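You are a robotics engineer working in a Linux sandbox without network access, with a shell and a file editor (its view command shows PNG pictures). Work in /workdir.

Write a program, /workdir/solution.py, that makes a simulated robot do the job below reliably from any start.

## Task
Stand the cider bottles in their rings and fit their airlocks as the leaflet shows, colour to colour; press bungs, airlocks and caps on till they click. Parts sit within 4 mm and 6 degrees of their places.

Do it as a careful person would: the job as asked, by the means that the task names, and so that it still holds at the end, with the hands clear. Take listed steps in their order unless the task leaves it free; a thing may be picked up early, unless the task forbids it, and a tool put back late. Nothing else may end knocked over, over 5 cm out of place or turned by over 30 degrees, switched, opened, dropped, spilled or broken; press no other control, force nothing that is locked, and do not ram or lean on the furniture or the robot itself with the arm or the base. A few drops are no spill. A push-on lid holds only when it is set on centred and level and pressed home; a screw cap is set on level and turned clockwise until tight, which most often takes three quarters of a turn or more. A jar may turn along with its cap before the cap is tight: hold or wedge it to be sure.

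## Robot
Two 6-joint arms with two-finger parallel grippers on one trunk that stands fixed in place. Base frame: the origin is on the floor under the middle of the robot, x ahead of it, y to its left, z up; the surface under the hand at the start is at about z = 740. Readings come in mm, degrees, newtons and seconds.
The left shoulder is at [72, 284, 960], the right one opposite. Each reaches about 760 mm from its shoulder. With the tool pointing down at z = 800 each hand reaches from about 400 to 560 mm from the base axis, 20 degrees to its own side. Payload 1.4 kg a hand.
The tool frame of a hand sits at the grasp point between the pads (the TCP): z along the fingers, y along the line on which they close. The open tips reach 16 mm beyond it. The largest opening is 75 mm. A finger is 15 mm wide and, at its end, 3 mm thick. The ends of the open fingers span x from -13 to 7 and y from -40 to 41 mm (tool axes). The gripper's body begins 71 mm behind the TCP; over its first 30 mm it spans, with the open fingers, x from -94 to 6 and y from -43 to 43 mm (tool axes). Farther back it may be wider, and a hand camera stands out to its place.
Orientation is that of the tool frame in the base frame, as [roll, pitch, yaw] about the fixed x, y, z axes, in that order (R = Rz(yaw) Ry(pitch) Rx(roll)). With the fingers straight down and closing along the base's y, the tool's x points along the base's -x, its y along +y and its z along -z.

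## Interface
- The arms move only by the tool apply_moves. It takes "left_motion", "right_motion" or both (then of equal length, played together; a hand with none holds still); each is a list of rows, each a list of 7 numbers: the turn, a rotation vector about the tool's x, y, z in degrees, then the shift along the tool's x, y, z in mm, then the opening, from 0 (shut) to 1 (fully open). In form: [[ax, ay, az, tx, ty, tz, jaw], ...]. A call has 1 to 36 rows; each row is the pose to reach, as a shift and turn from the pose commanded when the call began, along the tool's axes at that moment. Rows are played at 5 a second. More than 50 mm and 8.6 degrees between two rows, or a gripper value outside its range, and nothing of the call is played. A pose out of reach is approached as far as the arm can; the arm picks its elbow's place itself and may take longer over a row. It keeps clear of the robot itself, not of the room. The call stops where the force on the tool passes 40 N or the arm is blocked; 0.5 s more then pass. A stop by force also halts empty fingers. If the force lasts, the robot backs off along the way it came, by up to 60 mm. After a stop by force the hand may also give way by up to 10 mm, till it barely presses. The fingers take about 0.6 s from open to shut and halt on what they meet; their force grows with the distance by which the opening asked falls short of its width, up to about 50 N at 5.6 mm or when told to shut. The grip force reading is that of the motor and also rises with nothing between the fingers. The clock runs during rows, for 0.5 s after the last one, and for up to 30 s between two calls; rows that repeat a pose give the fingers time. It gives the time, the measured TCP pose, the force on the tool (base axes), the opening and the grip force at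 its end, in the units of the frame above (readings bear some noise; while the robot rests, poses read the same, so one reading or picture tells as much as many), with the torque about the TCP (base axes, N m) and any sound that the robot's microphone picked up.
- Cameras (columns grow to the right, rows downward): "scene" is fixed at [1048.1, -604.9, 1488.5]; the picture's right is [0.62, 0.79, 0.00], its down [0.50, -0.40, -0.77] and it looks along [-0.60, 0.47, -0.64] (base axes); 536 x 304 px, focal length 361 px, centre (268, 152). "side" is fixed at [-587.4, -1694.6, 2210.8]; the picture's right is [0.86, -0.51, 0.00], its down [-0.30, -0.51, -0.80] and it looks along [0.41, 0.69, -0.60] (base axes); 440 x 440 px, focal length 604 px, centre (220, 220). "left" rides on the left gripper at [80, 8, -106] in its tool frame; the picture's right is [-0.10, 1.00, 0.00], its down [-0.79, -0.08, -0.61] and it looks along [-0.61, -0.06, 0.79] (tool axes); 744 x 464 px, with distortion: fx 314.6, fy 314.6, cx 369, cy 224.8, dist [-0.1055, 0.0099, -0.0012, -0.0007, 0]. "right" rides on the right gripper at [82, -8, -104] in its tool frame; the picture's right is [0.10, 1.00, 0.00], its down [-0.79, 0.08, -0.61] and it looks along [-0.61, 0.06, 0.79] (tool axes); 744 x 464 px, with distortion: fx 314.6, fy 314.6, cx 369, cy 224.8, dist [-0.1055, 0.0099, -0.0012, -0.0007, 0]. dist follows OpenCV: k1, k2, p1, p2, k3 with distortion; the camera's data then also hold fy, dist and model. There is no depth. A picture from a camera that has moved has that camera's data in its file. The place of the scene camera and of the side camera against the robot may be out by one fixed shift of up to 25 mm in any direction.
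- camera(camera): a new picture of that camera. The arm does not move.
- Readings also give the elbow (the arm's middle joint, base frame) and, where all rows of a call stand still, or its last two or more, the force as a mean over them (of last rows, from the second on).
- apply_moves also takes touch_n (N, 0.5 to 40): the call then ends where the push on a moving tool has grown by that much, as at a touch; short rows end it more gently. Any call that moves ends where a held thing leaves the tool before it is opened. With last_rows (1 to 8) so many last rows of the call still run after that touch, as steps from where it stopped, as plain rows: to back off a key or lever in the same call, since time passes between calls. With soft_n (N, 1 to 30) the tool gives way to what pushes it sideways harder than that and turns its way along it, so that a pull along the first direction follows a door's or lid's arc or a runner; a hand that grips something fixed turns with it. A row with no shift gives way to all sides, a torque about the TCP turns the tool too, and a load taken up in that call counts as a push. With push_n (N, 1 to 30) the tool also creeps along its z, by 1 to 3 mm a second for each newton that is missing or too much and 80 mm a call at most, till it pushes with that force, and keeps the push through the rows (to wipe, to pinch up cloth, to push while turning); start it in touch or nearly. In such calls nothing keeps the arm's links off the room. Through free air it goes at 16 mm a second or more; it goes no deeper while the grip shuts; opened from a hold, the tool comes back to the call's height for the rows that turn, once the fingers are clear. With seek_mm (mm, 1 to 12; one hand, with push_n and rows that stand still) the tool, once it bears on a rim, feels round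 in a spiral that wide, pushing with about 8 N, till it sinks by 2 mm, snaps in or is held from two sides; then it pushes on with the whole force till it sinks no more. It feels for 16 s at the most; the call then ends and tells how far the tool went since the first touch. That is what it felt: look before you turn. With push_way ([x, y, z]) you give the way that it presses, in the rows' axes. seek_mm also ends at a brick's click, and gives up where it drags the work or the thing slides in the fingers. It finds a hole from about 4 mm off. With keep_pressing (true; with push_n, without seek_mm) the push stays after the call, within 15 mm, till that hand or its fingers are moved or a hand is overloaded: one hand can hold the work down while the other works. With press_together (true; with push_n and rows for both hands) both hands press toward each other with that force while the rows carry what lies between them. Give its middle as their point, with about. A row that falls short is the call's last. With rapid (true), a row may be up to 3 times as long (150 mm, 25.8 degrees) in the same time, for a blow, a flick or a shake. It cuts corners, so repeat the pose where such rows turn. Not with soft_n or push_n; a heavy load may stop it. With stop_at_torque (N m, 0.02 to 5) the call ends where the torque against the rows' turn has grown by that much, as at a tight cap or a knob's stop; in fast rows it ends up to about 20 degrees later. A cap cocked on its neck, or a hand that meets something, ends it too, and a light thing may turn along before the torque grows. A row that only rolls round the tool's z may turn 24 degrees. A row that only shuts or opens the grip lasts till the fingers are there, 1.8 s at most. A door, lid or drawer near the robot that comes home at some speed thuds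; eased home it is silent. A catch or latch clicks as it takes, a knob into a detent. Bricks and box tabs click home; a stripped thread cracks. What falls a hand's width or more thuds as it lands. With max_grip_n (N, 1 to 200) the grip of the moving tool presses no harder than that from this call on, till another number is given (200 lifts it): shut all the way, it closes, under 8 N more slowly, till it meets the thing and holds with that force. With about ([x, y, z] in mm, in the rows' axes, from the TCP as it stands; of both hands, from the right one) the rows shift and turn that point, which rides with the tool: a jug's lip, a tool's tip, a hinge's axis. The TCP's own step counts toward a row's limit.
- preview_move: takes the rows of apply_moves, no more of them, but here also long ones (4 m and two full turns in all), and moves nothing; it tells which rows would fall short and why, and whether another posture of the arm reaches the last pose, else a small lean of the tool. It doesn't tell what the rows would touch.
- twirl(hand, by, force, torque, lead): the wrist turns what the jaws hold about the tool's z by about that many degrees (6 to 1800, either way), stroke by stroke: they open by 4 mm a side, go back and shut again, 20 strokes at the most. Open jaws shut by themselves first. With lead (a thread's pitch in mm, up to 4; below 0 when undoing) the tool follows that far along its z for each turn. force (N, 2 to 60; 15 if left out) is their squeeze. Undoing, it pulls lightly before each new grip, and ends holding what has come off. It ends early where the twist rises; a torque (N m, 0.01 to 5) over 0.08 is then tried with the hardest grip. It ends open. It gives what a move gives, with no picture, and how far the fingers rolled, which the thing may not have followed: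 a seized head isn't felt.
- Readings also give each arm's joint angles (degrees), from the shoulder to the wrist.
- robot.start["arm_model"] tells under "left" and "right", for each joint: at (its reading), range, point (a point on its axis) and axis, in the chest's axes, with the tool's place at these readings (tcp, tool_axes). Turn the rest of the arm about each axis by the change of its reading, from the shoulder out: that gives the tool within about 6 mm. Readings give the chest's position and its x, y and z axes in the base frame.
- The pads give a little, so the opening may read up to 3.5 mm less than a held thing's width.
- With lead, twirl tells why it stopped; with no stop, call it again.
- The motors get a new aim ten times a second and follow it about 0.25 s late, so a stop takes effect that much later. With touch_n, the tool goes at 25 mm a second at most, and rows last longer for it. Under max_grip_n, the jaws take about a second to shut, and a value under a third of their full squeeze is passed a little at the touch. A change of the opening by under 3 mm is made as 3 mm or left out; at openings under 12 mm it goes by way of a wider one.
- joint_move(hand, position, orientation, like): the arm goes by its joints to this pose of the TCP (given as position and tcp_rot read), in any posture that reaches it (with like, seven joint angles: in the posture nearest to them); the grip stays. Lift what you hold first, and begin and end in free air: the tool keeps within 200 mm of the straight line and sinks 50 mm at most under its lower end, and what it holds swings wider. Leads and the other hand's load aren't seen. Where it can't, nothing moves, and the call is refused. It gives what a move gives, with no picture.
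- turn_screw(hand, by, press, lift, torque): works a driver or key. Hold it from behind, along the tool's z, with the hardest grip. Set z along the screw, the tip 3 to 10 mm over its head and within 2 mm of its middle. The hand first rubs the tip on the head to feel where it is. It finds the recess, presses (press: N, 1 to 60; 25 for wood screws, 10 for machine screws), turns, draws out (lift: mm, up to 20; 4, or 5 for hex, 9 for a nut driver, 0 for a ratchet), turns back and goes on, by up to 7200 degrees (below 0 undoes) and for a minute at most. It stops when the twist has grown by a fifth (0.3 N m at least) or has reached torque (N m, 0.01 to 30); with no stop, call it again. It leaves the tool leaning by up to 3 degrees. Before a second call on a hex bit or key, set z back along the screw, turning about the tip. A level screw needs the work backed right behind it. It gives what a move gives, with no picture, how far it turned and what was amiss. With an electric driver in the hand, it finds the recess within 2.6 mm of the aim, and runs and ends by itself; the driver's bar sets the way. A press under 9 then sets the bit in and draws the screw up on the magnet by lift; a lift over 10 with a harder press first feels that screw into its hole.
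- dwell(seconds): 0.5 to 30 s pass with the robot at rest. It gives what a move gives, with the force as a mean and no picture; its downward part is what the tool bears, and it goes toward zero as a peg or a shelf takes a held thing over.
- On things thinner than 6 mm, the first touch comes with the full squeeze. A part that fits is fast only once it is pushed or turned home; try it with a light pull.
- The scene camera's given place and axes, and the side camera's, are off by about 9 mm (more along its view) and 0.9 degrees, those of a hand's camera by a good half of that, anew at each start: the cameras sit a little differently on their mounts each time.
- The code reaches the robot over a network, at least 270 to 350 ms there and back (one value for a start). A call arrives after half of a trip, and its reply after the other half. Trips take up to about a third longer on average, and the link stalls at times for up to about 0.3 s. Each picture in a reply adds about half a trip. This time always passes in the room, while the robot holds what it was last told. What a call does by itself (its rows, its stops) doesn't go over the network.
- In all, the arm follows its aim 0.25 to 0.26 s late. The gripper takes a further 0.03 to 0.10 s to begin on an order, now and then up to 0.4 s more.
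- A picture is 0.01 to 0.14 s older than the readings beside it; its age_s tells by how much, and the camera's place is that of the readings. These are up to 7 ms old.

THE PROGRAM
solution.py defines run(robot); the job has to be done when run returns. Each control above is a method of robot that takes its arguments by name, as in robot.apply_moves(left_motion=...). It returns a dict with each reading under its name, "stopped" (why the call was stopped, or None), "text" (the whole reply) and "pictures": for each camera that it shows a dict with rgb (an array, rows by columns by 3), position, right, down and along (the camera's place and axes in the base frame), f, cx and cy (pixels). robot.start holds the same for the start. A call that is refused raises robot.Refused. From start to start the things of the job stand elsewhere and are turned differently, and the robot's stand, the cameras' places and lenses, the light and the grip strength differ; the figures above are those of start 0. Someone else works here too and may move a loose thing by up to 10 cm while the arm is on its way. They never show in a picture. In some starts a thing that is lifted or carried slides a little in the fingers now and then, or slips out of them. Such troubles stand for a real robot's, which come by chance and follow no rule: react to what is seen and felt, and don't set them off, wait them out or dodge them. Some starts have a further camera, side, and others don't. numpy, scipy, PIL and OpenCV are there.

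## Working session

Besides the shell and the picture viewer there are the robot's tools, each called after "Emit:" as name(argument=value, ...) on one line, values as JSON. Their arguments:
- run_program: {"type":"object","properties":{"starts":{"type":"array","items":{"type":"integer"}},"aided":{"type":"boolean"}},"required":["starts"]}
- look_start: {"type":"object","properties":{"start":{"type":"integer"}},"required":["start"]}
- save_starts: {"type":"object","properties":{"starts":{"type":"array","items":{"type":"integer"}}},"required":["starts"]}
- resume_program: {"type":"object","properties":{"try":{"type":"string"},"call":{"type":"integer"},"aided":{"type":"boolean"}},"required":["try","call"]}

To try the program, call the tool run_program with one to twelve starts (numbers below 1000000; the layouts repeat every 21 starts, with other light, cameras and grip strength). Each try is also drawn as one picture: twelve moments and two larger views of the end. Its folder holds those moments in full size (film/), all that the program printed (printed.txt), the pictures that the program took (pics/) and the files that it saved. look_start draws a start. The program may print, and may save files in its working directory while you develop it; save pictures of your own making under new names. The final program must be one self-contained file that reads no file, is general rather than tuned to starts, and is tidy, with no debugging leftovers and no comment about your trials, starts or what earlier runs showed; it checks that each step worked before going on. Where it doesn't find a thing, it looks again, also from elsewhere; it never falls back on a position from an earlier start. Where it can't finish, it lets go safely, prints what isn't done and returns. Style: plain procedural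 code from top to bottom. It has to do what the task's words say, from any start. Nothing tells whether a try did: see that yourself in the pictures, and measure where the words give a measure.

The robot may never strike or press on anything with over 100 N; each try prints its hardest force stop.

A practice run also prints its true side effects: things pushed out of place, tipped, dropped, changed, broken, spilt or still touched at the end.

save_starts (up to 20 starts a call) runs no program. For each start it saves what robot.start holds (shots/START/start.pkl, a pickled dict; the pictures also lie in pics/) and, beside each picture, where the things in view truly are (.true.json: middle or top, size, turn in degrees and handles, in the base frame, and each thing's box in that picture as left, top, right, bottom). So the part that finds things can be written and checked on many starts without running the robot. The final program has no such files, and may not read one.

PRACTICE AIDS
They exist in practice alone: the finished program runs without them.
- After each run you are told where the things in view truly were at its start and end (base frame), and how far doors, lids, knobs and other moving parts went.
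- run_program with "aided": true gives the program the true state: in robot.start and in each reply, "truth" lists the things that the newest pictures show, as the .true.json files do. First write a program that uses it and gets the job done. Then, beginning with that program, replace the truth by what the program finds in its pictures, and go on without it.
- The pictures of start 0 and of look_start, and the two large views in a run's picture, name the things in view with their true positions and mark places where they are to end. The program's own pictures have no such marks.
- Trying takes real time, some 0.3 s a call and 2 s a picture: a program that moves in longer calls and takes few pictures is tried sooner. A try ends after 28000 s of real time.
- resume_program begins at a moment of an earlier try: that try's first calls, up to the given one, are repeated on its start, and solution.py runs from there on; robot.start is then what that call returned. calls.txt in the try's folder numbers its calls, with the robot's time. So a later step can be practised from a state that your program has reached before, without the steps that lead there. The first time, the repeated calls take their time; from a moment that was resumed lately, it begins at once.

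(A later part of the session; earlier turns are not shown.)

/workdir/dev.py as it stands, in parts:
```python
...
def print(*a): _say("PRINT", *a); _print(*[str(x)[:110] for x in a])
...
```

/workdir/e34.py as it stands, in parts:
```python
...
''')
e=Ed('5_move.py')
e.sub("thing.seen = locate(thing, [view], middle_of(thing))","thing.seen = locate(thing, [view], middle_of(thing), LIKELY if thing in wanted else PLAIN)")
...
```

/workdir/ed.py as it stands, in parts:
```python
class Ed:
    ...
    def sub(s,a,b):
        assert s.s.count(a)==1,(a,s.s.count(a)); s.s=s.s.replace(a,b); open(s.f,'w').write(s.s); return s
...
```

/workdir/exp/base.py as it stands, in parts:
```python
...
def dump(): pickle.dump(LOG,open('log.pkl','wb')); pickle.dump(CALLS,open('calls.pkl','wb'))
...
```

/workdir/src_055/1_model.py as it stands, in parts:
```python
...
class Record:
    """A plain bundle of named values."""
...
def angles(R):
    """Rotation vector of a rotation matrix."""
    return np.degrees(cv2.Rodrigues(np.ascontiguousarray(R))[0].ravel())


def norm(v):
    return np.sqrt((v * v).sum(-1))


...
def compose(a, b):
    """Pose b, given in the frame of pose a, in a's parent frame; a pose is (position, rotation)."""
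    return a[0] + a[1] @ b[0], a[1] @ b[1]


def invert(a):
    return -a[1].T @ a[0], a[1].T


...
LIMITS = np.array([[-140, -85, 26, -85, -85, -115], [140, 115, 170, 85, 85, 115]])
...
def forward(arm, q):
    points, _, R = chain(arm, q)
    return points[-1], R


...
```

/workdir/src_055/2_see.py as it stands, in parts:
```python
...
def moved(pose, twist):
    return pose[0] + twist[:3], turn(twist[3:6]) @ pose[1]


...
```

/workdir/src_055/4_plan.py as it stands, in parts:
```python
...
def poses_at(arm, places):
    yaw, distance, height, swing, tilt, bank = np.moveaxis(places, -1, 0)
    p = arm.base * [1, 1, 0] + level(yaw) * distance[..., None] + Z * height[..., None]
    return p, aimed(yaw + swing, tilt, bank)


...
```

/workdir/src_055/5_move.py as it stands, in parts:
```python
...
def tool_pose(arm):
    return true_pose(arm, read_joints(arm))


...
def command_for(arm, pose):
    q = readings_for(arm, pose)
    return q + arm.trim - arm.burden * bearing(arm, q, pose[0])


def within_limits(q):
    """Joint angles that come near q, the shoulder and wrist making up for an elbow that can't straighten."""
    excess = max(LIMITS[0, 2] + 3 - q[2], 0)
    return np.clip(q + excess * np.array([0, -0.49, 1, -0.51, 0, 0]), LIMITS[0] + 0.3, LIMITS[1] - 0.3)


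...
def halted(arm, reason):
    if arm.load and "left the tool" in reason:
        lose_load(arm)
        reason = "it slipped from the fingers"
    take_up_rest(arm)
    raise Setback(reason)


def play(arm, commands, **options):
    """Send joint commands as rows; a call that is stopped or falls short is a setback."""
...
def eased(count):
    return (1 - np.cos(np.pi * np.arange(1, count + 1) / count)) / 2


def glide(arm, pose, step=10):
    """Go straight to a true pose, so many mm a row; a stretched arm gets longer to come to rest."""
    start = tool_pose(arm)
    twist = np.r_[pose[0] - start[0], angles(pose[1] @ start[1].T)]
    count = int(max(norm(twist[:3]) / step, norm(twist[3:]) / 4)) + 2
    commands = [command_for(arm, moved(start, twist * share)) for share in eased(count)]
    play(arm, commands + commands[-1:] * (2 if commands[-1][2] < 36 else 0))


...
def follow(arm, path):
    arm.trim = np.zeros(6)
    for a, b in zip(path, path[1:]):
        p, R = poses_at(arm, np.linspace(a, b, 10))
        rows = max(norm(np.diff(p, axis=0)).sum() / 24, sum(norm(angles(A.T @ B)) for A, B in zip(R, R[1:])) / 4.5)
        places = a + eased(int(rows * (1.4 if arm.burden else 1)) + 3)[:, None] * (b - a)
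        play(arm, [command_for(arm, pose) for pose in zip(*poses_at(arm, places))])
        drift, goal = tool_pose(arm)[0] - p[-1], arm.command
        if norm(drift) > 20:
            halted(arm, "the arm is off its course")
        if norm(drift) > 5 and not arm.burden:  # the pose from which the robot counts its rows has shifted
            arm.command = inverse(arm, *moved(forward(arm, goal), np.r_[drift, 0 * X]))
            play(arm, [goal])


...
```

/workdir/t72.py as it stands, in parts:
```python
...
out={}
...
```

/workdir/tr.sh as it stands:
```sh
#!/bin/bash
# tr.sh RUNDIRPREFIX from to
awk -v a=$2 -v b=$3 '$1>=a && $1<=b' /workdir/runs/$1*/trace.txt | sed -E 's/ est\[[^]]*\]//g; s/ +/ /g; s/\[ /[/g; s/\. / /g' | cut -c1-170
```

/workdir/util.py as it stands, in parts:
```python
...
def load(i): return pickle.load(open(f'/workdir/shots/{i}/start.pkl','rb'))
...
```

View /workdir/view/a.png

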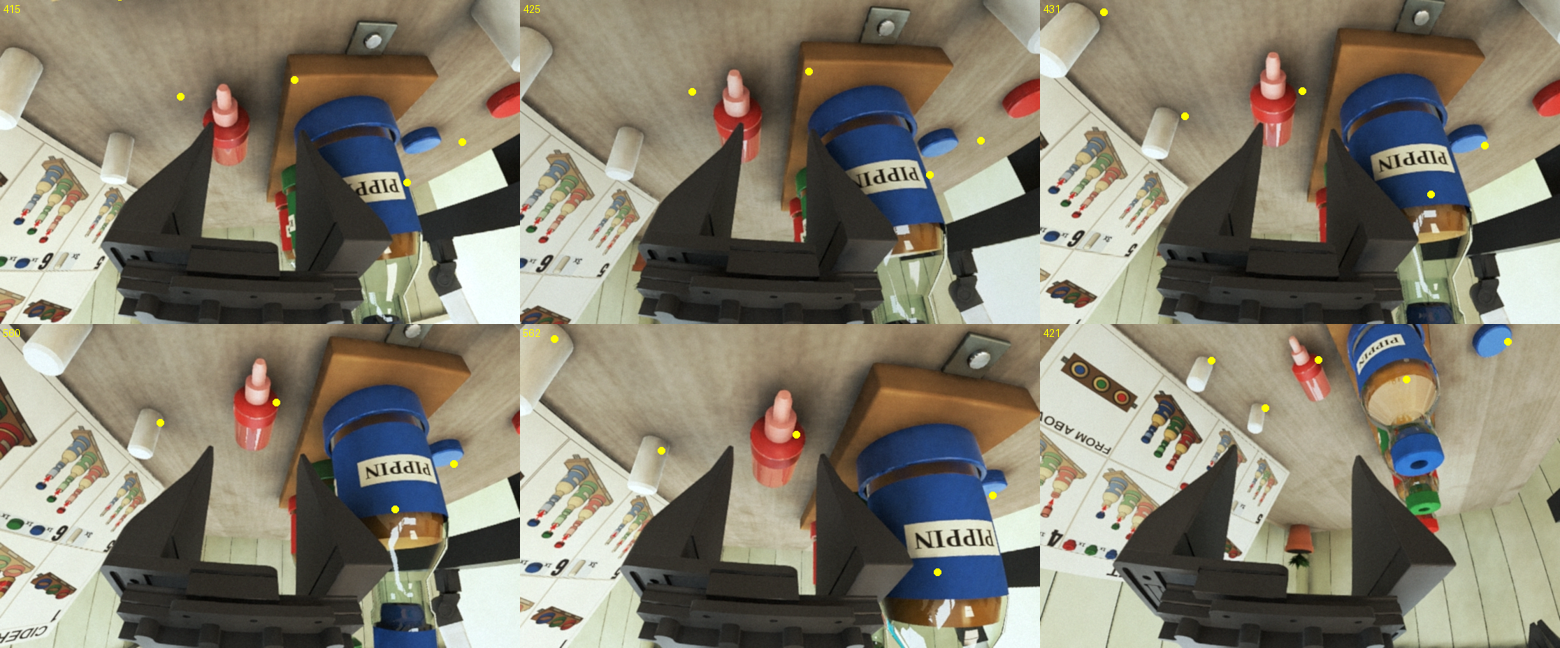

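```bash
cd /workdir && cat > solution.py <<'E'
def run(robot):
    for k in range(14):
        r=robot.dwell(seconds=0.5)
        print(r['t'],r['right_position'],r['right_tcp_rot'],r['right_joint angles'],r['right_contact_force'])
    for k in range(3):
        r=robot.apply_moves(right_motion=[[0,0,0,0,0,0,42/75]]*3)
        print('m',r['t'],r['right_position'],r['right_tcp_rot'],r['right_joint angles'],r['right_contact_force'],r['stopped'],r['text'][:150].replace('\n','|'))
    r=robot.preview_move(right_motion=[[0,0,0,0,0,0,42/75],[0,0,0,0,0,-2,42/75],[0,0,0,0,0,-5,42/75],[0,0,0,0,0,-10,42/75]])
    print(r['text'][:600])
E
```

```text
(no output)
```

Emit:
resume_program(try="057_start528312", call=379)

```text
start 528312: the program ran to its end; ended at 720 s after 18 calls; force stops 1, the hardest at 40 N; side effects: none; picture: runs/059_start528312/film.png
truly, at the start (base frame, mm): red trial bottle middle [386.0, 257.0, 812.0], turned -85.0 degrees; airlock float middle [710.0, -216.0, 762.0], turned -72.0 degrees; green trial bottle middle [644.0, -39.0, 812.0], turned -142.0 degrees; airlock float middle [437.0, -245.0, 762.0], turned -77.0 degrees; blue trial bottle middle [624.0, 81.0, 812.0], turned -90.0 degrees; airlock float middle [697.0, -117.0, 762.0], turned -122.0 degrees; red bung middle [720.0, -417.0, 753.0], turned -53.0 degrees; red airlock middle [590.0, -154.0, 757.0], turned -4.0 degrees; red airlock cap middle [329.0, -166.0, 747.0], turned -23.0 degrees; green bung middle [652.0, -175.0, 753.0], turned -172.0 degrees; green airlock middle [536.0, -448.0, 757.0], turned 6.0 degrees; green airlock cap middle [492.0, -462.0, 747.0], turned -111.0 degrees; blue bung middle [418.0, -416.0, 753.0], turned -42.0 degrees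; blue airlock middle [415.0, -548.0, 757.0], turned 32.0 degrees; blue airlock cap middle [379.0, -92.0, 747.0], turned -53.0 degrees; airlock rack middle [610.0, -350.0, 755.0], turned -90.0 degrees
truly, at the end (base frame, mm): red trial bottle middle [501.0, 49.0, 832.0], turned -107.0 degrees; airlock float middle [710.0, -216.0, 762.0], turned -72.0 degrees; green trial bottle middle [501.0, -50.0, 832.0], turned -136.0 degrees; airlock float middle [437.0, -245.0, 762.0], turned -77.0 degrees; blue trial bottle middle [501.0, -150.0, 832.0], turned -105.0 degrees; airlock float middle [697.0, -117.0, 762.0], turned -122.0 degrees; red bung middle [501.0, 49.0, 906.0], turned -3.0 degrees; red airlock middle [590.0, -154.0, 757.0], turned -4.0 degrees; red airlock cap middle [329.0, -166.0, 747.0], turned -23.0 degrees; green bung middle [501.0, -50.0, 906.0], turned -171.0 degrees; green airlock middle [536.0, -448.0, 757.0], turned 6.0 degrees; green airlock cap middle [492.0, -462.0, 747.0], turned -111.0 degrees; blue bung middle [501.0, -150.0, 906.0], turned -5.0 degrees; blue airlock middle [415.0, -548.0, 757.0], turned 32.0 degrees; blue airlock cap middle [379.0, -92.0, 747.0], turned -53.0 degrees; airlock rack middle [610.0, -350.0, 755.0], turned -90.0 degrees
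697.0 [598.0, -160.5, 828.5] [-175.3, 24.7, -90.9] [11.9, 72.1, 0.0, 25.1, 72.1, 67.2, -74.0] [-4.1, -0.6, 0.4]
698.0 [586.1, -163.0, 812.6] [-178.9, 24.0, -92.4] [11.9, 72.7, 0.0, 27.2, 72.7, 67.1, -73.9] [5.5, 1.0, 1.0]
699.5 [586.3, -162.9, 813.2] [-178.8, 24.0, -92.4] [11.9, 72.4, 0.0, 27.5, 72.5, 67.1, -73.9] [5.4, 0.7, -1.0]
700.9 [586.2, -162.9, 813.3] [-178.8, 24.0, -92.4] [11.9, 72.4, 0.0, 27.5, 72.5, 67.1, -73.9] [4.8, 0.9, -0.3]
702.3 [586.2, -162.9, 813.3] [-178.8, 24.0, -92.4] [11.9, 72.4, 0.0, 27.5, 72.5, 67.1, -73.9] [3.9, 0.9, 0.1]
703.7 [586.2, -162.8, 813.4] [-178.7, 24.0, -92.4] [11.9, 72.4, 0.0, 27.6, 72.5, 67.1, -73.9] [4.2, -0.2, -0.5]
705.1 [586.3, -162.8, 813.5] [-178.7, 24.0, -92.4] [11.9, 72.4, 0.0, 27.6, 72.5, 67.1, -73.9] [3.3, 0.1, 1.1]
706.5 [586.3, -162.8, 813.6] [-178.7, 24.0, -92.4] [11.9, 72.4, 0.0, 27.6, 72.5, 67.1, -73.9] [3.2, 0.3, 0.3]
707.8 [586.3, -162.8, 813.6] [-178.7, 24.0, -92.3] [11.9, 72.4, 0.0, 27.6, 72.5, 67.1, -73.9] [3.3, 0.7, -0.5]
709.2 [586.3, -162.8, 813.7] [-178.7, 24.0, -92.3] [11.9, 72.3, 0.0, 27.6, 72.5, 67.1, -73.9] [3.3, 0.6, -0.9]
710.5 [586.3, -162.9, 813.9] [-178.7, 24.0, -92.3] [11.9, 72.3, 0.0, 27.6, 72.5, 67.1, -73.9] [3.2, -0.5, -0.3]
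711.9 [586.3, -162.9, 814.0] [-178.7, 24.0, -92.3] [11.9, 72.3, 0.0, 27.6, 72.5, 67.1, -73.9] [2.2, 0.6, 0.9]
713.3 [586.3, -162.9, 814.0] [-178.7, 24.0, -92.3] [11.9, 72.3, 0.0, 27.6, 72.5, 67.1, -73.9] [2.1, 0.8, -0.1]
714.7 [586.4, -162.9, 814.1] [-178.7, 24.0, -92.3] [11.9, 72.3, 0.0, 27.6, 72.5, 67.1, -73.9] [2.9, -0.2, 0.2]
m 716.1 [586.4, -162.9, 814.2] [-178.7, 24.0, -92.3] [11.9, 72.3, 0.0, 27.6, 72.5, 67.1, -73.9] [1.6, 0.1, -0.6] None t: 716.1|left_position: [271.6, 431.4, 1093.4]|left_tcp_rot: [178.9, 24.3, -144.3]|left_contact_force: [0.3, 0.6, 0.0]|left_mean force: [0.04, -0.13, 
m 717.6 [586.4, -162.9, 814.3] [-178.7, 24.0, -92.3] [11.9, 72.3, 0.0, 27.6, 72.5, 67.1, -73.9] [1.8, 0.7, 0.0] None t: 717.6|left_position: [271.6, 431.4, 1093.4]|left_tcp_rot: [178.9, 24.3, -144.3]|left_contact_force: [0.1, -0.4, 0.7]|left_mean force: [0.17, -0.06,
m 719.1 [586.4, -162.9, 814.3] [-178.6, 24.0, -92.3] [11.9, 72.3, 0.0, 27.6, 72.5, 67.1, -73.9] [0.6, -0.3, -0.1] None t: 719.1|left_position: [271.6, 431.4, 1093.4]|left_tcp_rot: [178.9, 24.3, -144.3]|left_contact_force: [-0.6, 0.0, 0.2]|left_mean force: [-0.17, -0.13
every row is in reach
```

```bash
cd /workdir && cp final_055.py solution.py
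```

```text
(no output)
```

```bash
cd /workdir && export OMP_NUM_THREADS=1 && sed -n '376,384p' runs/057_start528312/calls.txt | tr '\n' ';'; ls runs/*/log.pkl | wc -l; ls runs/*/log.pkl | sed 's/runs.//;s/_.*//' | uniq -c | tr '\n' ' '; cat > t92.py <<'E'
import glob,pickle,numpy as np
rows=[]
for f in sorted(glob.glob('runs/0[2-5]*/log.pkl')):
    try: start,L=pickle.load(open(f,'rb'))
    except Exception as e: continue
    prev=None
    for i,(k,r) in enumerate(L):
        for h in('left','right'):
            if h+'_motion' in k and h+'_joint angles' in r:
                q=r[h+'_joint angles']; nxt=L[i+1] if i+1<len(L) else None; d=np.nan
                if nxt and nxt[0].get('camera')==h and h+'_position' in nxt[1]: d=np.linalg.norm(np.array(nxt[1][h+'_position'])-r[h+'_position'])
                elif nxt and nxt[0].get('camera')==h:
                    p=nxt[1]['pictures'][h]; 
                    import cv2
                    ro,pi,ya=np.radians(r[h+'_tcp_rot']); R=cv2.Rodrigues(np.array([0,0,ya]))[0]@cv2.Rodrigues(np.array([0,pi,0]))[0]@cv2.Rodrigues(np.array([ro,0,0]))[0]
                    s=start; ro,pi,ya=np.radians(s[h+'_tcp_rot']); R0=cv2.Rodrigues(np.array([0,0,ya]))[0]@cv2.Rodrigues(np.array([0,pi,0]))[0]@cv2.Rodrigues(np.array([ro,0,0]))[0]
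                    m=R0.T@(np.array(s['pictures'][h]['position'])-s[h+'_position'])
                    d=np.linalg.norm(np.array(r[h+'_position'])+R@m-p['position'])
                rows.append((f[5:-8],i+1,h,q,d,r.get('stopped')))
pickle.dump(rows,open('/tmp/osc.pkl','wb'))
E
timeout 560 python t92.py; python - <<'E'
import pickle,numpy as np
R=pickle.load(open('/tmp/osc.pkl','rb')); e=np.array([r[3][3] for r in R]); d=np.array([r[4] for r in R]); ok=np.isfinite(d)
for a,b in((0,24),(24,27),(27,29),(29,31),(31,33),(33,36),(36,40),(40,50),(50,200)):
    m=ok&(e>=a)&(e<b)
    if m.sum(): print(a,b,m.sum(),np.percentile(d[m],[50,90,99,100]).round(1),(d[m]>3).sum())
for r in sorted([r for r in R if r[4]>4],key=lambda r:-r[4])[:25]: print(r[:4],round(r[4],1))
E
```

```text
376 688.5 s camera;377 692.0 s apply_moves;378 693.1 s apply_moves;379 695.7 s apply_moves;380 696.0 s camera;381 699.9 s apply_moves;382 703.3 s apply_moves;383 704.4 s apply_moves;384 707.6 s apply_moves;229
      4 005       1 006       1 007       1 008       1 009       1 010       1 011       1 013      10 016       1 017      10 018      10 019       1 021       1 022       6 023       8 025       1 026       7 027       9 028       4 029       8 030       8 031       8 032       8 033       9 034       9 036       9 037       9 038       9 039       6 040       9 041       9 042       4 043       9 044       9 045       9 046       9 054       9 055 0 24 12 [0.6 1.5 1.7 1.7] 0
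24 27 27 [ 0.9  1.7 10.1 11.2] 2
27 29 41 [0.7 1.2 1.5 1.7] 0
29 31 90 [0.8 1.5 2.1 2.3] 0
31 33 103 [0.8 1.3 1.7 2. ] 0
33 36 204 [0.9 1.4 1.8 2.5] 0
36 40 476 [0.9 1.5 2.2 2.7] 0
40 50 2277 [0.8 1.4 2.  3.8] 2
50 200 25340 [0.7 1.3 1.9 4.5] 1
('023_start27', 47, 'right', [26.2, 78.0, 0.0, 25.9, 26.8, 92.9, -0.3]) 11.2
('042_start178599', 229, 'right', [14.7, 76.3, 0.0, 26.3, 66.1, 72.2, -71.0]) 7.0
('022_start21', 555, 'right', [28.7, 32.3, 0.0, 61.8, 51.6, 87.7, -0.1]) 4.5
```

```bash
cd /workdir && export OMP_NUM_THREADS=1 && python - <<'E'
import pickle,numpy as np
for run,a,b in(('042_start178599',224,240),('023_start27',44,56)):
    s,L=pickle.load(open(f'runs/{run}/log.pkl','rb')); print(run)
    for i in range(a,b):
        k,r=L[i-1]
        if 'right_motion' in k: print(i,r['t'],len(k['right_motion']),np.round(k['right_motion'][-1][3:6],1),r['right_position'],r['right_joint angles'],r['right_contact_force'],(r['stopped'] or '')[:50])
        else: print(i,list(k.values())[0] if 'camera' in k else 'left')
R=pickle.load(open('/tmp/osc.pkl','rb'))
from collections import Counter
print(Counter((r[2],int(r[3][3]//2*2)) for r in R if r[3][3]<30 and r[0]>'034'))
print([(r[0],r[1],r[3][3],r[5][:60]) for r in R if r[5] and 'force' in r[5] and r[0]>'030'])
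E
./tr.sh 042_start178599 222 245 | cut -c1-170
```

```text
042_start178599
224 411.1 8 [-15.7  -0.2 -15.5] [501.9, -141.4, 941.2] [20.2, 41.4, 0.0, 56.5, 66.0, 91.3, 0.3] [-3.3, -1.3, 0.1] 
225 412.5 3 [ -5.3  -1.4 -17.1] [504.1, -141.2, 958.5] [20.1, 42.3, 0.0, 50.9, 70.3, 91.3, 0.3] [-2.7, -1.3, -1.4] 
226 416.5 12 [ -18.3 -149.2  -36.7] [558.8, -280.3, 1001.2] [-4.4, 31.5, 0.0, 64.4, 55.2, 58.5, -50.1] [-4.5, 0.5, -1.1] 
227 419.5 11 [ 25.   60.1 203.1] [591.4, -159.0, 826.2] [13.6, 68.7, 0.0, 32.0, 68.6, 71.9, -71.6] [-3.1, -0.6, -0.8] 
228 right
229 424.0 7 [-0.3 -6.4 39.8] [601.2, -146.6, 784.4] [14.7, 76.3, 0.0, 26.3, 66.1, 72.2, -71.0] [-30.3, -7.6, -4.0] 
230 right
231 428.0 3 [ 4.9 15.  24.9] [579.8, -144.2, 750.4] [15.5, 72.3, 0.0, 41.8, 56.5, 72.6, -67.3] [6.5, 1.5, -1.4] 
232 429.0 1 [-6.5 -7.5 -8.9] [593.7, -140.5, 766.4] [15.5, 71.0, 0.0, 41.2, 55.0, 72.5, -67.3] [2.2, 0.9, 0.0] 
233 430.0 1 [ 0.6  2.5 -0.1] [589.5, -141.4, 763.6] [15.5, 70.3, 0.0, 43.3, 54.1, 72.5, -66.9] [-2.2, -1.1, 0.3] 
234 431.1 1 [-0.9 -0.5 -1.4] [588.8, -140.6, 765.4] [15.6, 70.1, 0.0, 43.2, 54.4, 72.5, -67.0] [5.8, 0.8, -1.1] 
235 432.2 1 [ 0.1 -0.9 -0.4] [589.8, -141.2, 767.8] [15.5, 70.1, 0.0, 42.6, 54.9, 72.5, -67.0] [-3.9, -0.7, 0.0] 
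236 434.4 3 [0. 0. 0.] [590.6, -141.2, 768.0] [15.4, 70.8, 0.0, 41.3, 55.8, 72.3, -67.0] [-4.1, -1.3, -0.3] 
237 437.0 9 [-12.1  -2.7 -32.8] [592.1, -141.1, 802.2] [15.4, 69.9, 0.0, 35.1, 62.8, 72.3, -67.0] [-3.1, -0.3, -0.2] 
238 right
239 444.4 13 [  37.7   -2.5 -252.7] [561.9, -263.9, 1024.1] [-2.2, 34.7, 0.0, 53.8, 62.7, 59.9, -46.9] [-0.8, 0.6, -0.7] 
023_start27
44 103.8 1 [ 0.8 -0.1 -0.3] [679.8, -4.7, 794.6] [26.2, 80.2, 0.0, 28.6, 21.4, 93.0, 0.2] [6.0, 3.2, -2.2] 
45 104.9 1 [-2.9  0.1 -0.8] [682.1, -3.2, 800.8] [26.2, 79.7, 0.0, 28.8, 20.8, 92.8, -0.1] [-3.7, -1.5, 0.2] 
46 107.9 3 [0. 0. 0.] [681.3, -3.3, 798.7] [26.2, 79.8, 0.0, 28.8, 20.9, 92.9, -0.2] [1.6, 0.7, -0.8] 
47 110.1 7 [-27.   -1.3 -22.3] [677.1, -5.5, 824.3] [26.2, 78.0, 0.0, 25.9, 26.8, 92.9, -0.3] [-17.2, -9.2, -2.5] 
48 right
49 120.6 10 [ -20.8  129.6 -116.2] [554.5, 85.4, 903.5] [38.6, 55.7, 0.0, 48.7, 31.2, 92.7, 0.4] [3.8, 2.7, -0.2] 
50 124.0 13 [169.9 175.1 -40.7] [328.1, 132.9, 806.5] [55.5, 37.9, 0.0, 104.0, -3.8, 77.4, -16.1] [0.5, 0.8, -0.1] 
51 right
52 126.2 3 [10.9  5.6 12.4] [325.2, 136.3, 793.7] [55.7, 39.4, 0.0, 106.3, -9.5, 76.5, -16.1] [0.4, -0.7, 2.4] 
53 127.2 1 [-5.4 -5.6 -0.8] [328.9, 137.4, 795.1] [55.6, 39.4, 0.0, 107.1, -11.7, 77.1, -16.4] [-0.6, -1.5, 1.0] 
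54 128.2 1 [-3.8 -3.3 -1. ] [332.8, 136.4, 797.1] [55.5, 39.1, 0.0, 107.2, -11.9, 77.9, -17.4] [-0.9, -1.9, 0.4] 
55 129.3 1 [-3.  -0.4 -0.1] [333.6, 138.5, 799.8] [55.6, 38.9, 0.0, 106.9, -11.9, 77.9, -17.3] [-1.2, -0.9, 0.0] 
Counter({('right', 28): 63, ('right', 26): 37, ('left', 28): 35, ('left', 26): 17, ('right', 24): 12, ('left', 24): 6, ('right', 22): 2, ('left', 22): 1})
[('030_start212', 384, 147.3, 'stopped in row 10 (left hand): the force on the tool passed '), ('031_start258', 43, 14.6, 'stopped in row 1 (right hand): the force on the tool passed '), ('031_start258', 44, 7.1, 'stopped in row 3 (right hand): the force on the tool passed '), ('032_start259', 260, 31.9, 'stopped in row 6 (right hand): the force on the tool passed '), ('032_start259', 272, 33.1, 'stopped in row 5 (right hand): the force on the tool passed '), ('038_start668193', 695, 115.0, 'stopped in row 10 (left hand): the force on the tool passed '), ('038_start668193', 698, 130.7, 'stopped in row 9 (left hand): the force on the tool passed i'), ('038_start668193', 788, 139.6, 'stopped in row 1 (left hand): the force on the tool passed i'), ('039_start524271', 48, 26.2, 'stopped in row 4 (right hand): the force on the tool passed ')]
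223 408.7 HEARD/STOP snap None
224 411.1 push_until_click True
225 412.5 pick air-r ('r', [15.0, 544.0, 760.0, 70.0, 20.0, 0.0], np.float64(34.0))
228 419.5 locate flo-w 1.0 t0 err[5.4 6 0.3] t0
228 419.5 locate flo-w 1.0 t0 err[4.6 3 0.2] t0
228 419.5 look air-r[0.87 n88 s3.1] t89 err[1.7 3.9 0.3] t90
230 424.0 locate flo-w 1.0 t0 err[4.7 1.6 -0.5] t0
230 424.0 locate flo-w 0.95 t100 err[13.5 6.1 -10.7] t0
230 424.0 look air-r[0.86 n88 s2.6] t90 err[5.3 3.2 -0.8] t90
235 432.2 settle miss[-0.6 -0.2 1.6] trim[-0 -0.6 -1.5 0.8 -0.1 0.1]
236 434.4 set_jaws w33.1 f21.1
237 437.0 put_down right 
238 437.0 locate flo-w 1.0 t0 err[0.2 -3.2 0.1] t0
238 437.0 look air-r[0.77 n87 s2.5] t90 err[-1.6 -1.6 0.2] t90
242 452.6 locate flo-w None true[[710.0, -216.0, 762.0], [437.0, -245.0, 762.0], [697.0, -117.0, 762.0]]
242 452.6 look air-r[0.86 n98 s1.2] t92 err[-6.1 4.2 -1.2] t91
245 456.7 settle miss[0 -0.3 -2.2] trim[-0 -0.7 -0.3 -0.6 1.3 -0.2]
```

```bash
cd /workdir && cat src/[1-6]_*.py > solution.py && cat >> solution.py <<'E'

def run(robot):
    from scipy.spatial.transform import Rotation as Ro
    arm=Record(name='right',base=np.array([60,-300,960.]),jaw=42/75)
    for q0 in ([12,70.5,29,71,-22.5,-74],[-5,72,29,27,0,0],[-10,55,29,70,0,0]):
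        q0=np.array(q0,float); Q=lambda e:q0+(e-29)*np.array([0,-0.49,1,-0.51,0,0])
        p,R=forward(arm,Q(50))
        if q0[0]<0:
            robot.apply_moves(right_motion=[[0,0,0,0,0,-15*k,arm.jaw] for k in range(1,7)])
        try: r=robot.joint_move(hand='right',position=p.tolist(),orientation=Ro.from_matrix(R).as_euler('xyz',degrees=True).tolist())
        except robot.Refused as e: print(e); continue
        last=Q(50)
        for e in (40,35,33,31,29,27,25,40):
            o=invert(forward(arm,last)); steps=[compose(o,forward(arm,last+(Q(e)-last)*s)) for s in eased(3)]; last=Q(e)
            r=robot.apply_moves(right_motion=[[*angles(R).tolist(),*p.tolist(),arm.jaw] for p,R in steps]); out=[r]
            for k in range(3):
                if not out[-1]['stopped']: out.append(robot.dwell(seconds=0.5))
            print(e,[(r['right_joint angles'][3],round(r['right_position'][2]),round(r['right_contact_force'][0])) for r in out],(out[-1]['stopped'] or '')[:40])
            if out[-1]['stopped']: break
E
```

```text
(no output)
```

Emit:
resume_program(try="057_start528312", call=379)

```text
start 528312: the program ran to its end; ended at 816 s after 83 calls; force stops 3, the hardest at 40 N; side effects: none; picture: runs/060_start528312/film.png
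truly, at the start (base frame, mm): red trial bottle middle [386.0, 257.0, 812.0], turned -85.0 degrees; airlock float middle [710.0, -216.0, 762.0], turned -72.0 degrees; green trial bottle middle [644.0, -39.0, 812.0], turned -142.0 degrees; airlock float middle [437.0, -245.0, 762.0], turned -77.0 degrees; blue trial bottle middle [624.0, 81.0, 812.0], turned -90.0 degrees; airlock float middle [697.0, -117.0, 762.0], turned -122.0 degrees; red bung middle [720.0, -417.0, 753.0], turned -53.0 degrees; red airlock middle [590.0, -154.0, 757.0], turned -4.0 degrees; red airlock cap middle [329.0, -166.0, 747.0], turned -23.0 degrees; green bung middle [652.0, -175.0, 753.0], turned -172.0 degrees; green airlock middle [536.0, -448.0, 757.0], turned 6.0 degrees; green airlock cap middle [492.0, -462.0, 747.0], turned -111.0 degrees; blue bung middle [418.0, -416.0, 753.0], turned -42.0 degrees; blue airlock middle [415.0, -548.0, 757.0], turned 32.0 degrees; blue airlock cap middle [379.0, -92.0, 747.0], turned -53.0 degrees; airlock rack middle [610.0, -350.0, 755.0], turned -90.0 degrees
truly, at the end (base frame, mm): red trial bottle middle [501.0, 49.0, 832.0], turned -107.0 degrees; airlock float middle [710.0, -216.0, 762.0], turned -72.0 degrees; green trial bottle middle [501.0, -50.0, 832.0], turned -136.0 degrees; airlock float middle [437.0, -245.0, 762.0], turned -77.0 degrees; blue trial bottle middle [501.0, -150.0, 832.0], turned -105.0 degrees; airlock float middle [697.0, -117.0, 762.0], turned -122.0 degrees; red airlock middle [590.0, -154.0, 757.0], turned -4.0 degrees; red airlock cap middle [329.0, -166.0, 747.0], turned -23.0 degrees; green bung middle [501.0, -50.0, 906.0], turned -171.0 degrees; green airlock middle [536.0, -448.0, 757.0],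 turned 6.0 degrees; green airlock cap middle [492.0, -462.0, 747.0], turned -111.0 degrees; blue bung middle [501.0, -150.0, 906.0], turned -5.0 degrees; blue airlock middle [415.0, -548.0, 757.0], turned 32.0 degrees; blue airlock cap middle [379.0, -92.0, 747.0], turned -53.0 degrees; airlock rack middle [610.0, -350.0, 755.0], turned -90.0 degrees; leaflet middle [854.0, -136.0, 873.0], turned -89.0 degrees
40 [(40.0, 824, -4), (40.0, 824, -4), (40.0, 824, -3), (39.9, 824, -3)] 
35 [(35.0, 825, -4), (35.0, 825, -3), (35.0, 825, -3), (35.0, 825, -4)] 
33 [(32.6, 824, -6), (32.4, 825, -3), (32.4, 825, -4), (32.4, 825, -4)] 
31 [(31.1, 825, -5), (31.1, 825, -4), (31.0, 825, -3), (31.0, 825, -3)] 
29 [(29.7, 826, -4), (29.7, 826, -4), (29.7, 826, -3), (29.7, 826, -3)] 
27 [(26.7, 825, -4), (26.3, 826, -3), (26.3, 826, -4), (26.3, 826, -3)] 
25 [(26.8, 810, 4)] stopped in row 3 (right hand): the force
40 [(40.1, 870, -6), (39.8, 871, -3), (39.8, 872, -4), (39.8, 872, -3)] 
35 [(35.0, 873, -5), (35.0, 874, -4), (34.9, 872, -5), (34.9, 872, -3)] 
33 [(32.2, 873, -6), (32.2, 873, -4), (32.2, 873, -4), (32.1, 873, -4)] 
31 [(30.3, 873, -6), (29.9, 873, -4), (29.9, 873, -4), (29.9, 873, -4)] 
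29 [(28.1, 874, -4), (28.0, 874, -5), (28.0, 874, -4), (28.0, 874, -3)] 
27 [(28.0, 849, 6)] stopped in row 3 (right hand): the force
40 [(40.3, 959, -4), (40.3, 959, -3), (40.3, 959, -3), (40.3, 959, -2)] 
35 [(35.2, 960, -4), (35.2, 960, -3), (35.2, 960, -3), (35.2, 960, -4)] 
33 [(33.6, 961, -4), (33.6, 961, -3), (33.5, 961, -3), (33.5, 961, -3)] 
31 [(32.1, 961, -4), (32.1, 961, -4), (32.1, 961, -3), (32.1, 961, -3)] 
29 [(29.1, 963, -4), (29.1, 963, -3), (29.1, 963, -2), (29.1, 963, -3)] 
27 [(28.1, 963, -3), (28.1, 963, -3), (28.0, 963, -3), (28.0, 963, -3)] 
25 [(25.2, 964, -4), (25.2, 964, -3), (25.2, 964, -3), (25.2, 964, -3)] 
40 [(39.9, 954, 5), (40.1, 955, 5), (40.1, 955, 5), (40.1, 955, 4)]
```

```bash
cd /workdir && cp final_055.py solution.py
```

```text
(no output)
```

```bash
cd /workdir && python - <<'E'
from ed import Ed
e=Ed('5_move.py')
e.sub('''def within_limits(q):
    """Joint angles that come near q, the shoulder and wrist making up for an elbow that can't straighten."""
    excess = max(LIMITS[0, 2] + 3 - q[2], 0)
    return np.clip(q + excess * np.array([0, -0.49, 1, -0.51, 0, 0]), LIMITS[0] + 0.3, LIMITS[1] - 0.3)
''','''def within_limits(q, spare=3):
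    """Joint angles that come near q, the shoulder and wrist making up for an elbow that can't straighten."""
    excess = max(LIMITS[0, 2] + spare - q[2], 0)
    return np.clip(q + excess * np.array([0, -0.49, 1, -0.51, 0, 0]), LIMITS[0] + 0.3, LIMITS[1] - 0.3)


def steady_command(arm, pose):
    """A command with some more bend in the elbow of an arm held out level: nearly straight, it starts to swing."""
    q = command_for(arm, pose)
    return within_limits(q, np.interp(q[1], [60, 70], [3, 6.5]))
''')
e.sub('commands = [command_for(arm, moved(start, twist * share)) for share in eased(count)]','commands = [steady_command(arm, moved(start, twist * share)) for share in eased(count)]')
e.sub('''        play(arm, [command_for(arm, pose) for pose in zip(*poses_at(arm, places))])
        drift, goal = tool_pose(arm)[0] - p[-1], arm.command
        if norm(drift) > 20:
            halted(arm, "the arm is off its course")
''','''        play(arm, [steady_command(arm, pose) for pose in zip(*poses_at(arm, places))])
        if norm(tool_pose(arm)[0] - p[-1]) > 20:
            halted(arm, "the arm is off its course")
        drift, goal = arm.reading[0] - forward(arm, arm.command)[0], arm.command
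''')
E
diff -r src src_055; awk 'length>120' src/*.py; bash mk.sh
```

```text
diff -r src/5_move.py src_055/5_move.py
31c31
< def within_limits(q, spare=3):
---
> def within_limits(q):
33c33
<     excess = max(LIMITS[0, 2] + spare - q[2], 0)
---
>     excess = max(LIMITS[0, 2] + 3 - q[2], 0)
37,42d36
< def steady_command(arm, pose):
<     """A command with some more bend in the elbow of an arm held out level: nearly straight, it starts to swing."""
<     q = command_for(arm, pose)
<     return within_limits(q, np.interp(q[1], [60, 70], [3, 6.5]))
< 
< 
85c79
<     commands = [steady_command(arm, moved(start, twist * share)) for share in eased(count)]
---
>     commands = [command_for(arm, moved(start, twist * share)) for share in eased(count)]
128,129c122,124
<         play(arm, [steady_command(arm, pose) for pose in zip(*poses_at(arm, places))])
<         if norm(tool_pose(arm)[0] - p[-1]) > 20:
---
>         play(arm, [command_for(arm, pose) for pose in zip(*poses_at(arm, places))])
>         drift, goal = tool_pose(arm)[0] - p[-1], arm.command
>         if norm(drift) > 20:
131d125
<         drift, goal = arm.reading[0] - forward(arm, arm.command)[0], arm.command
```

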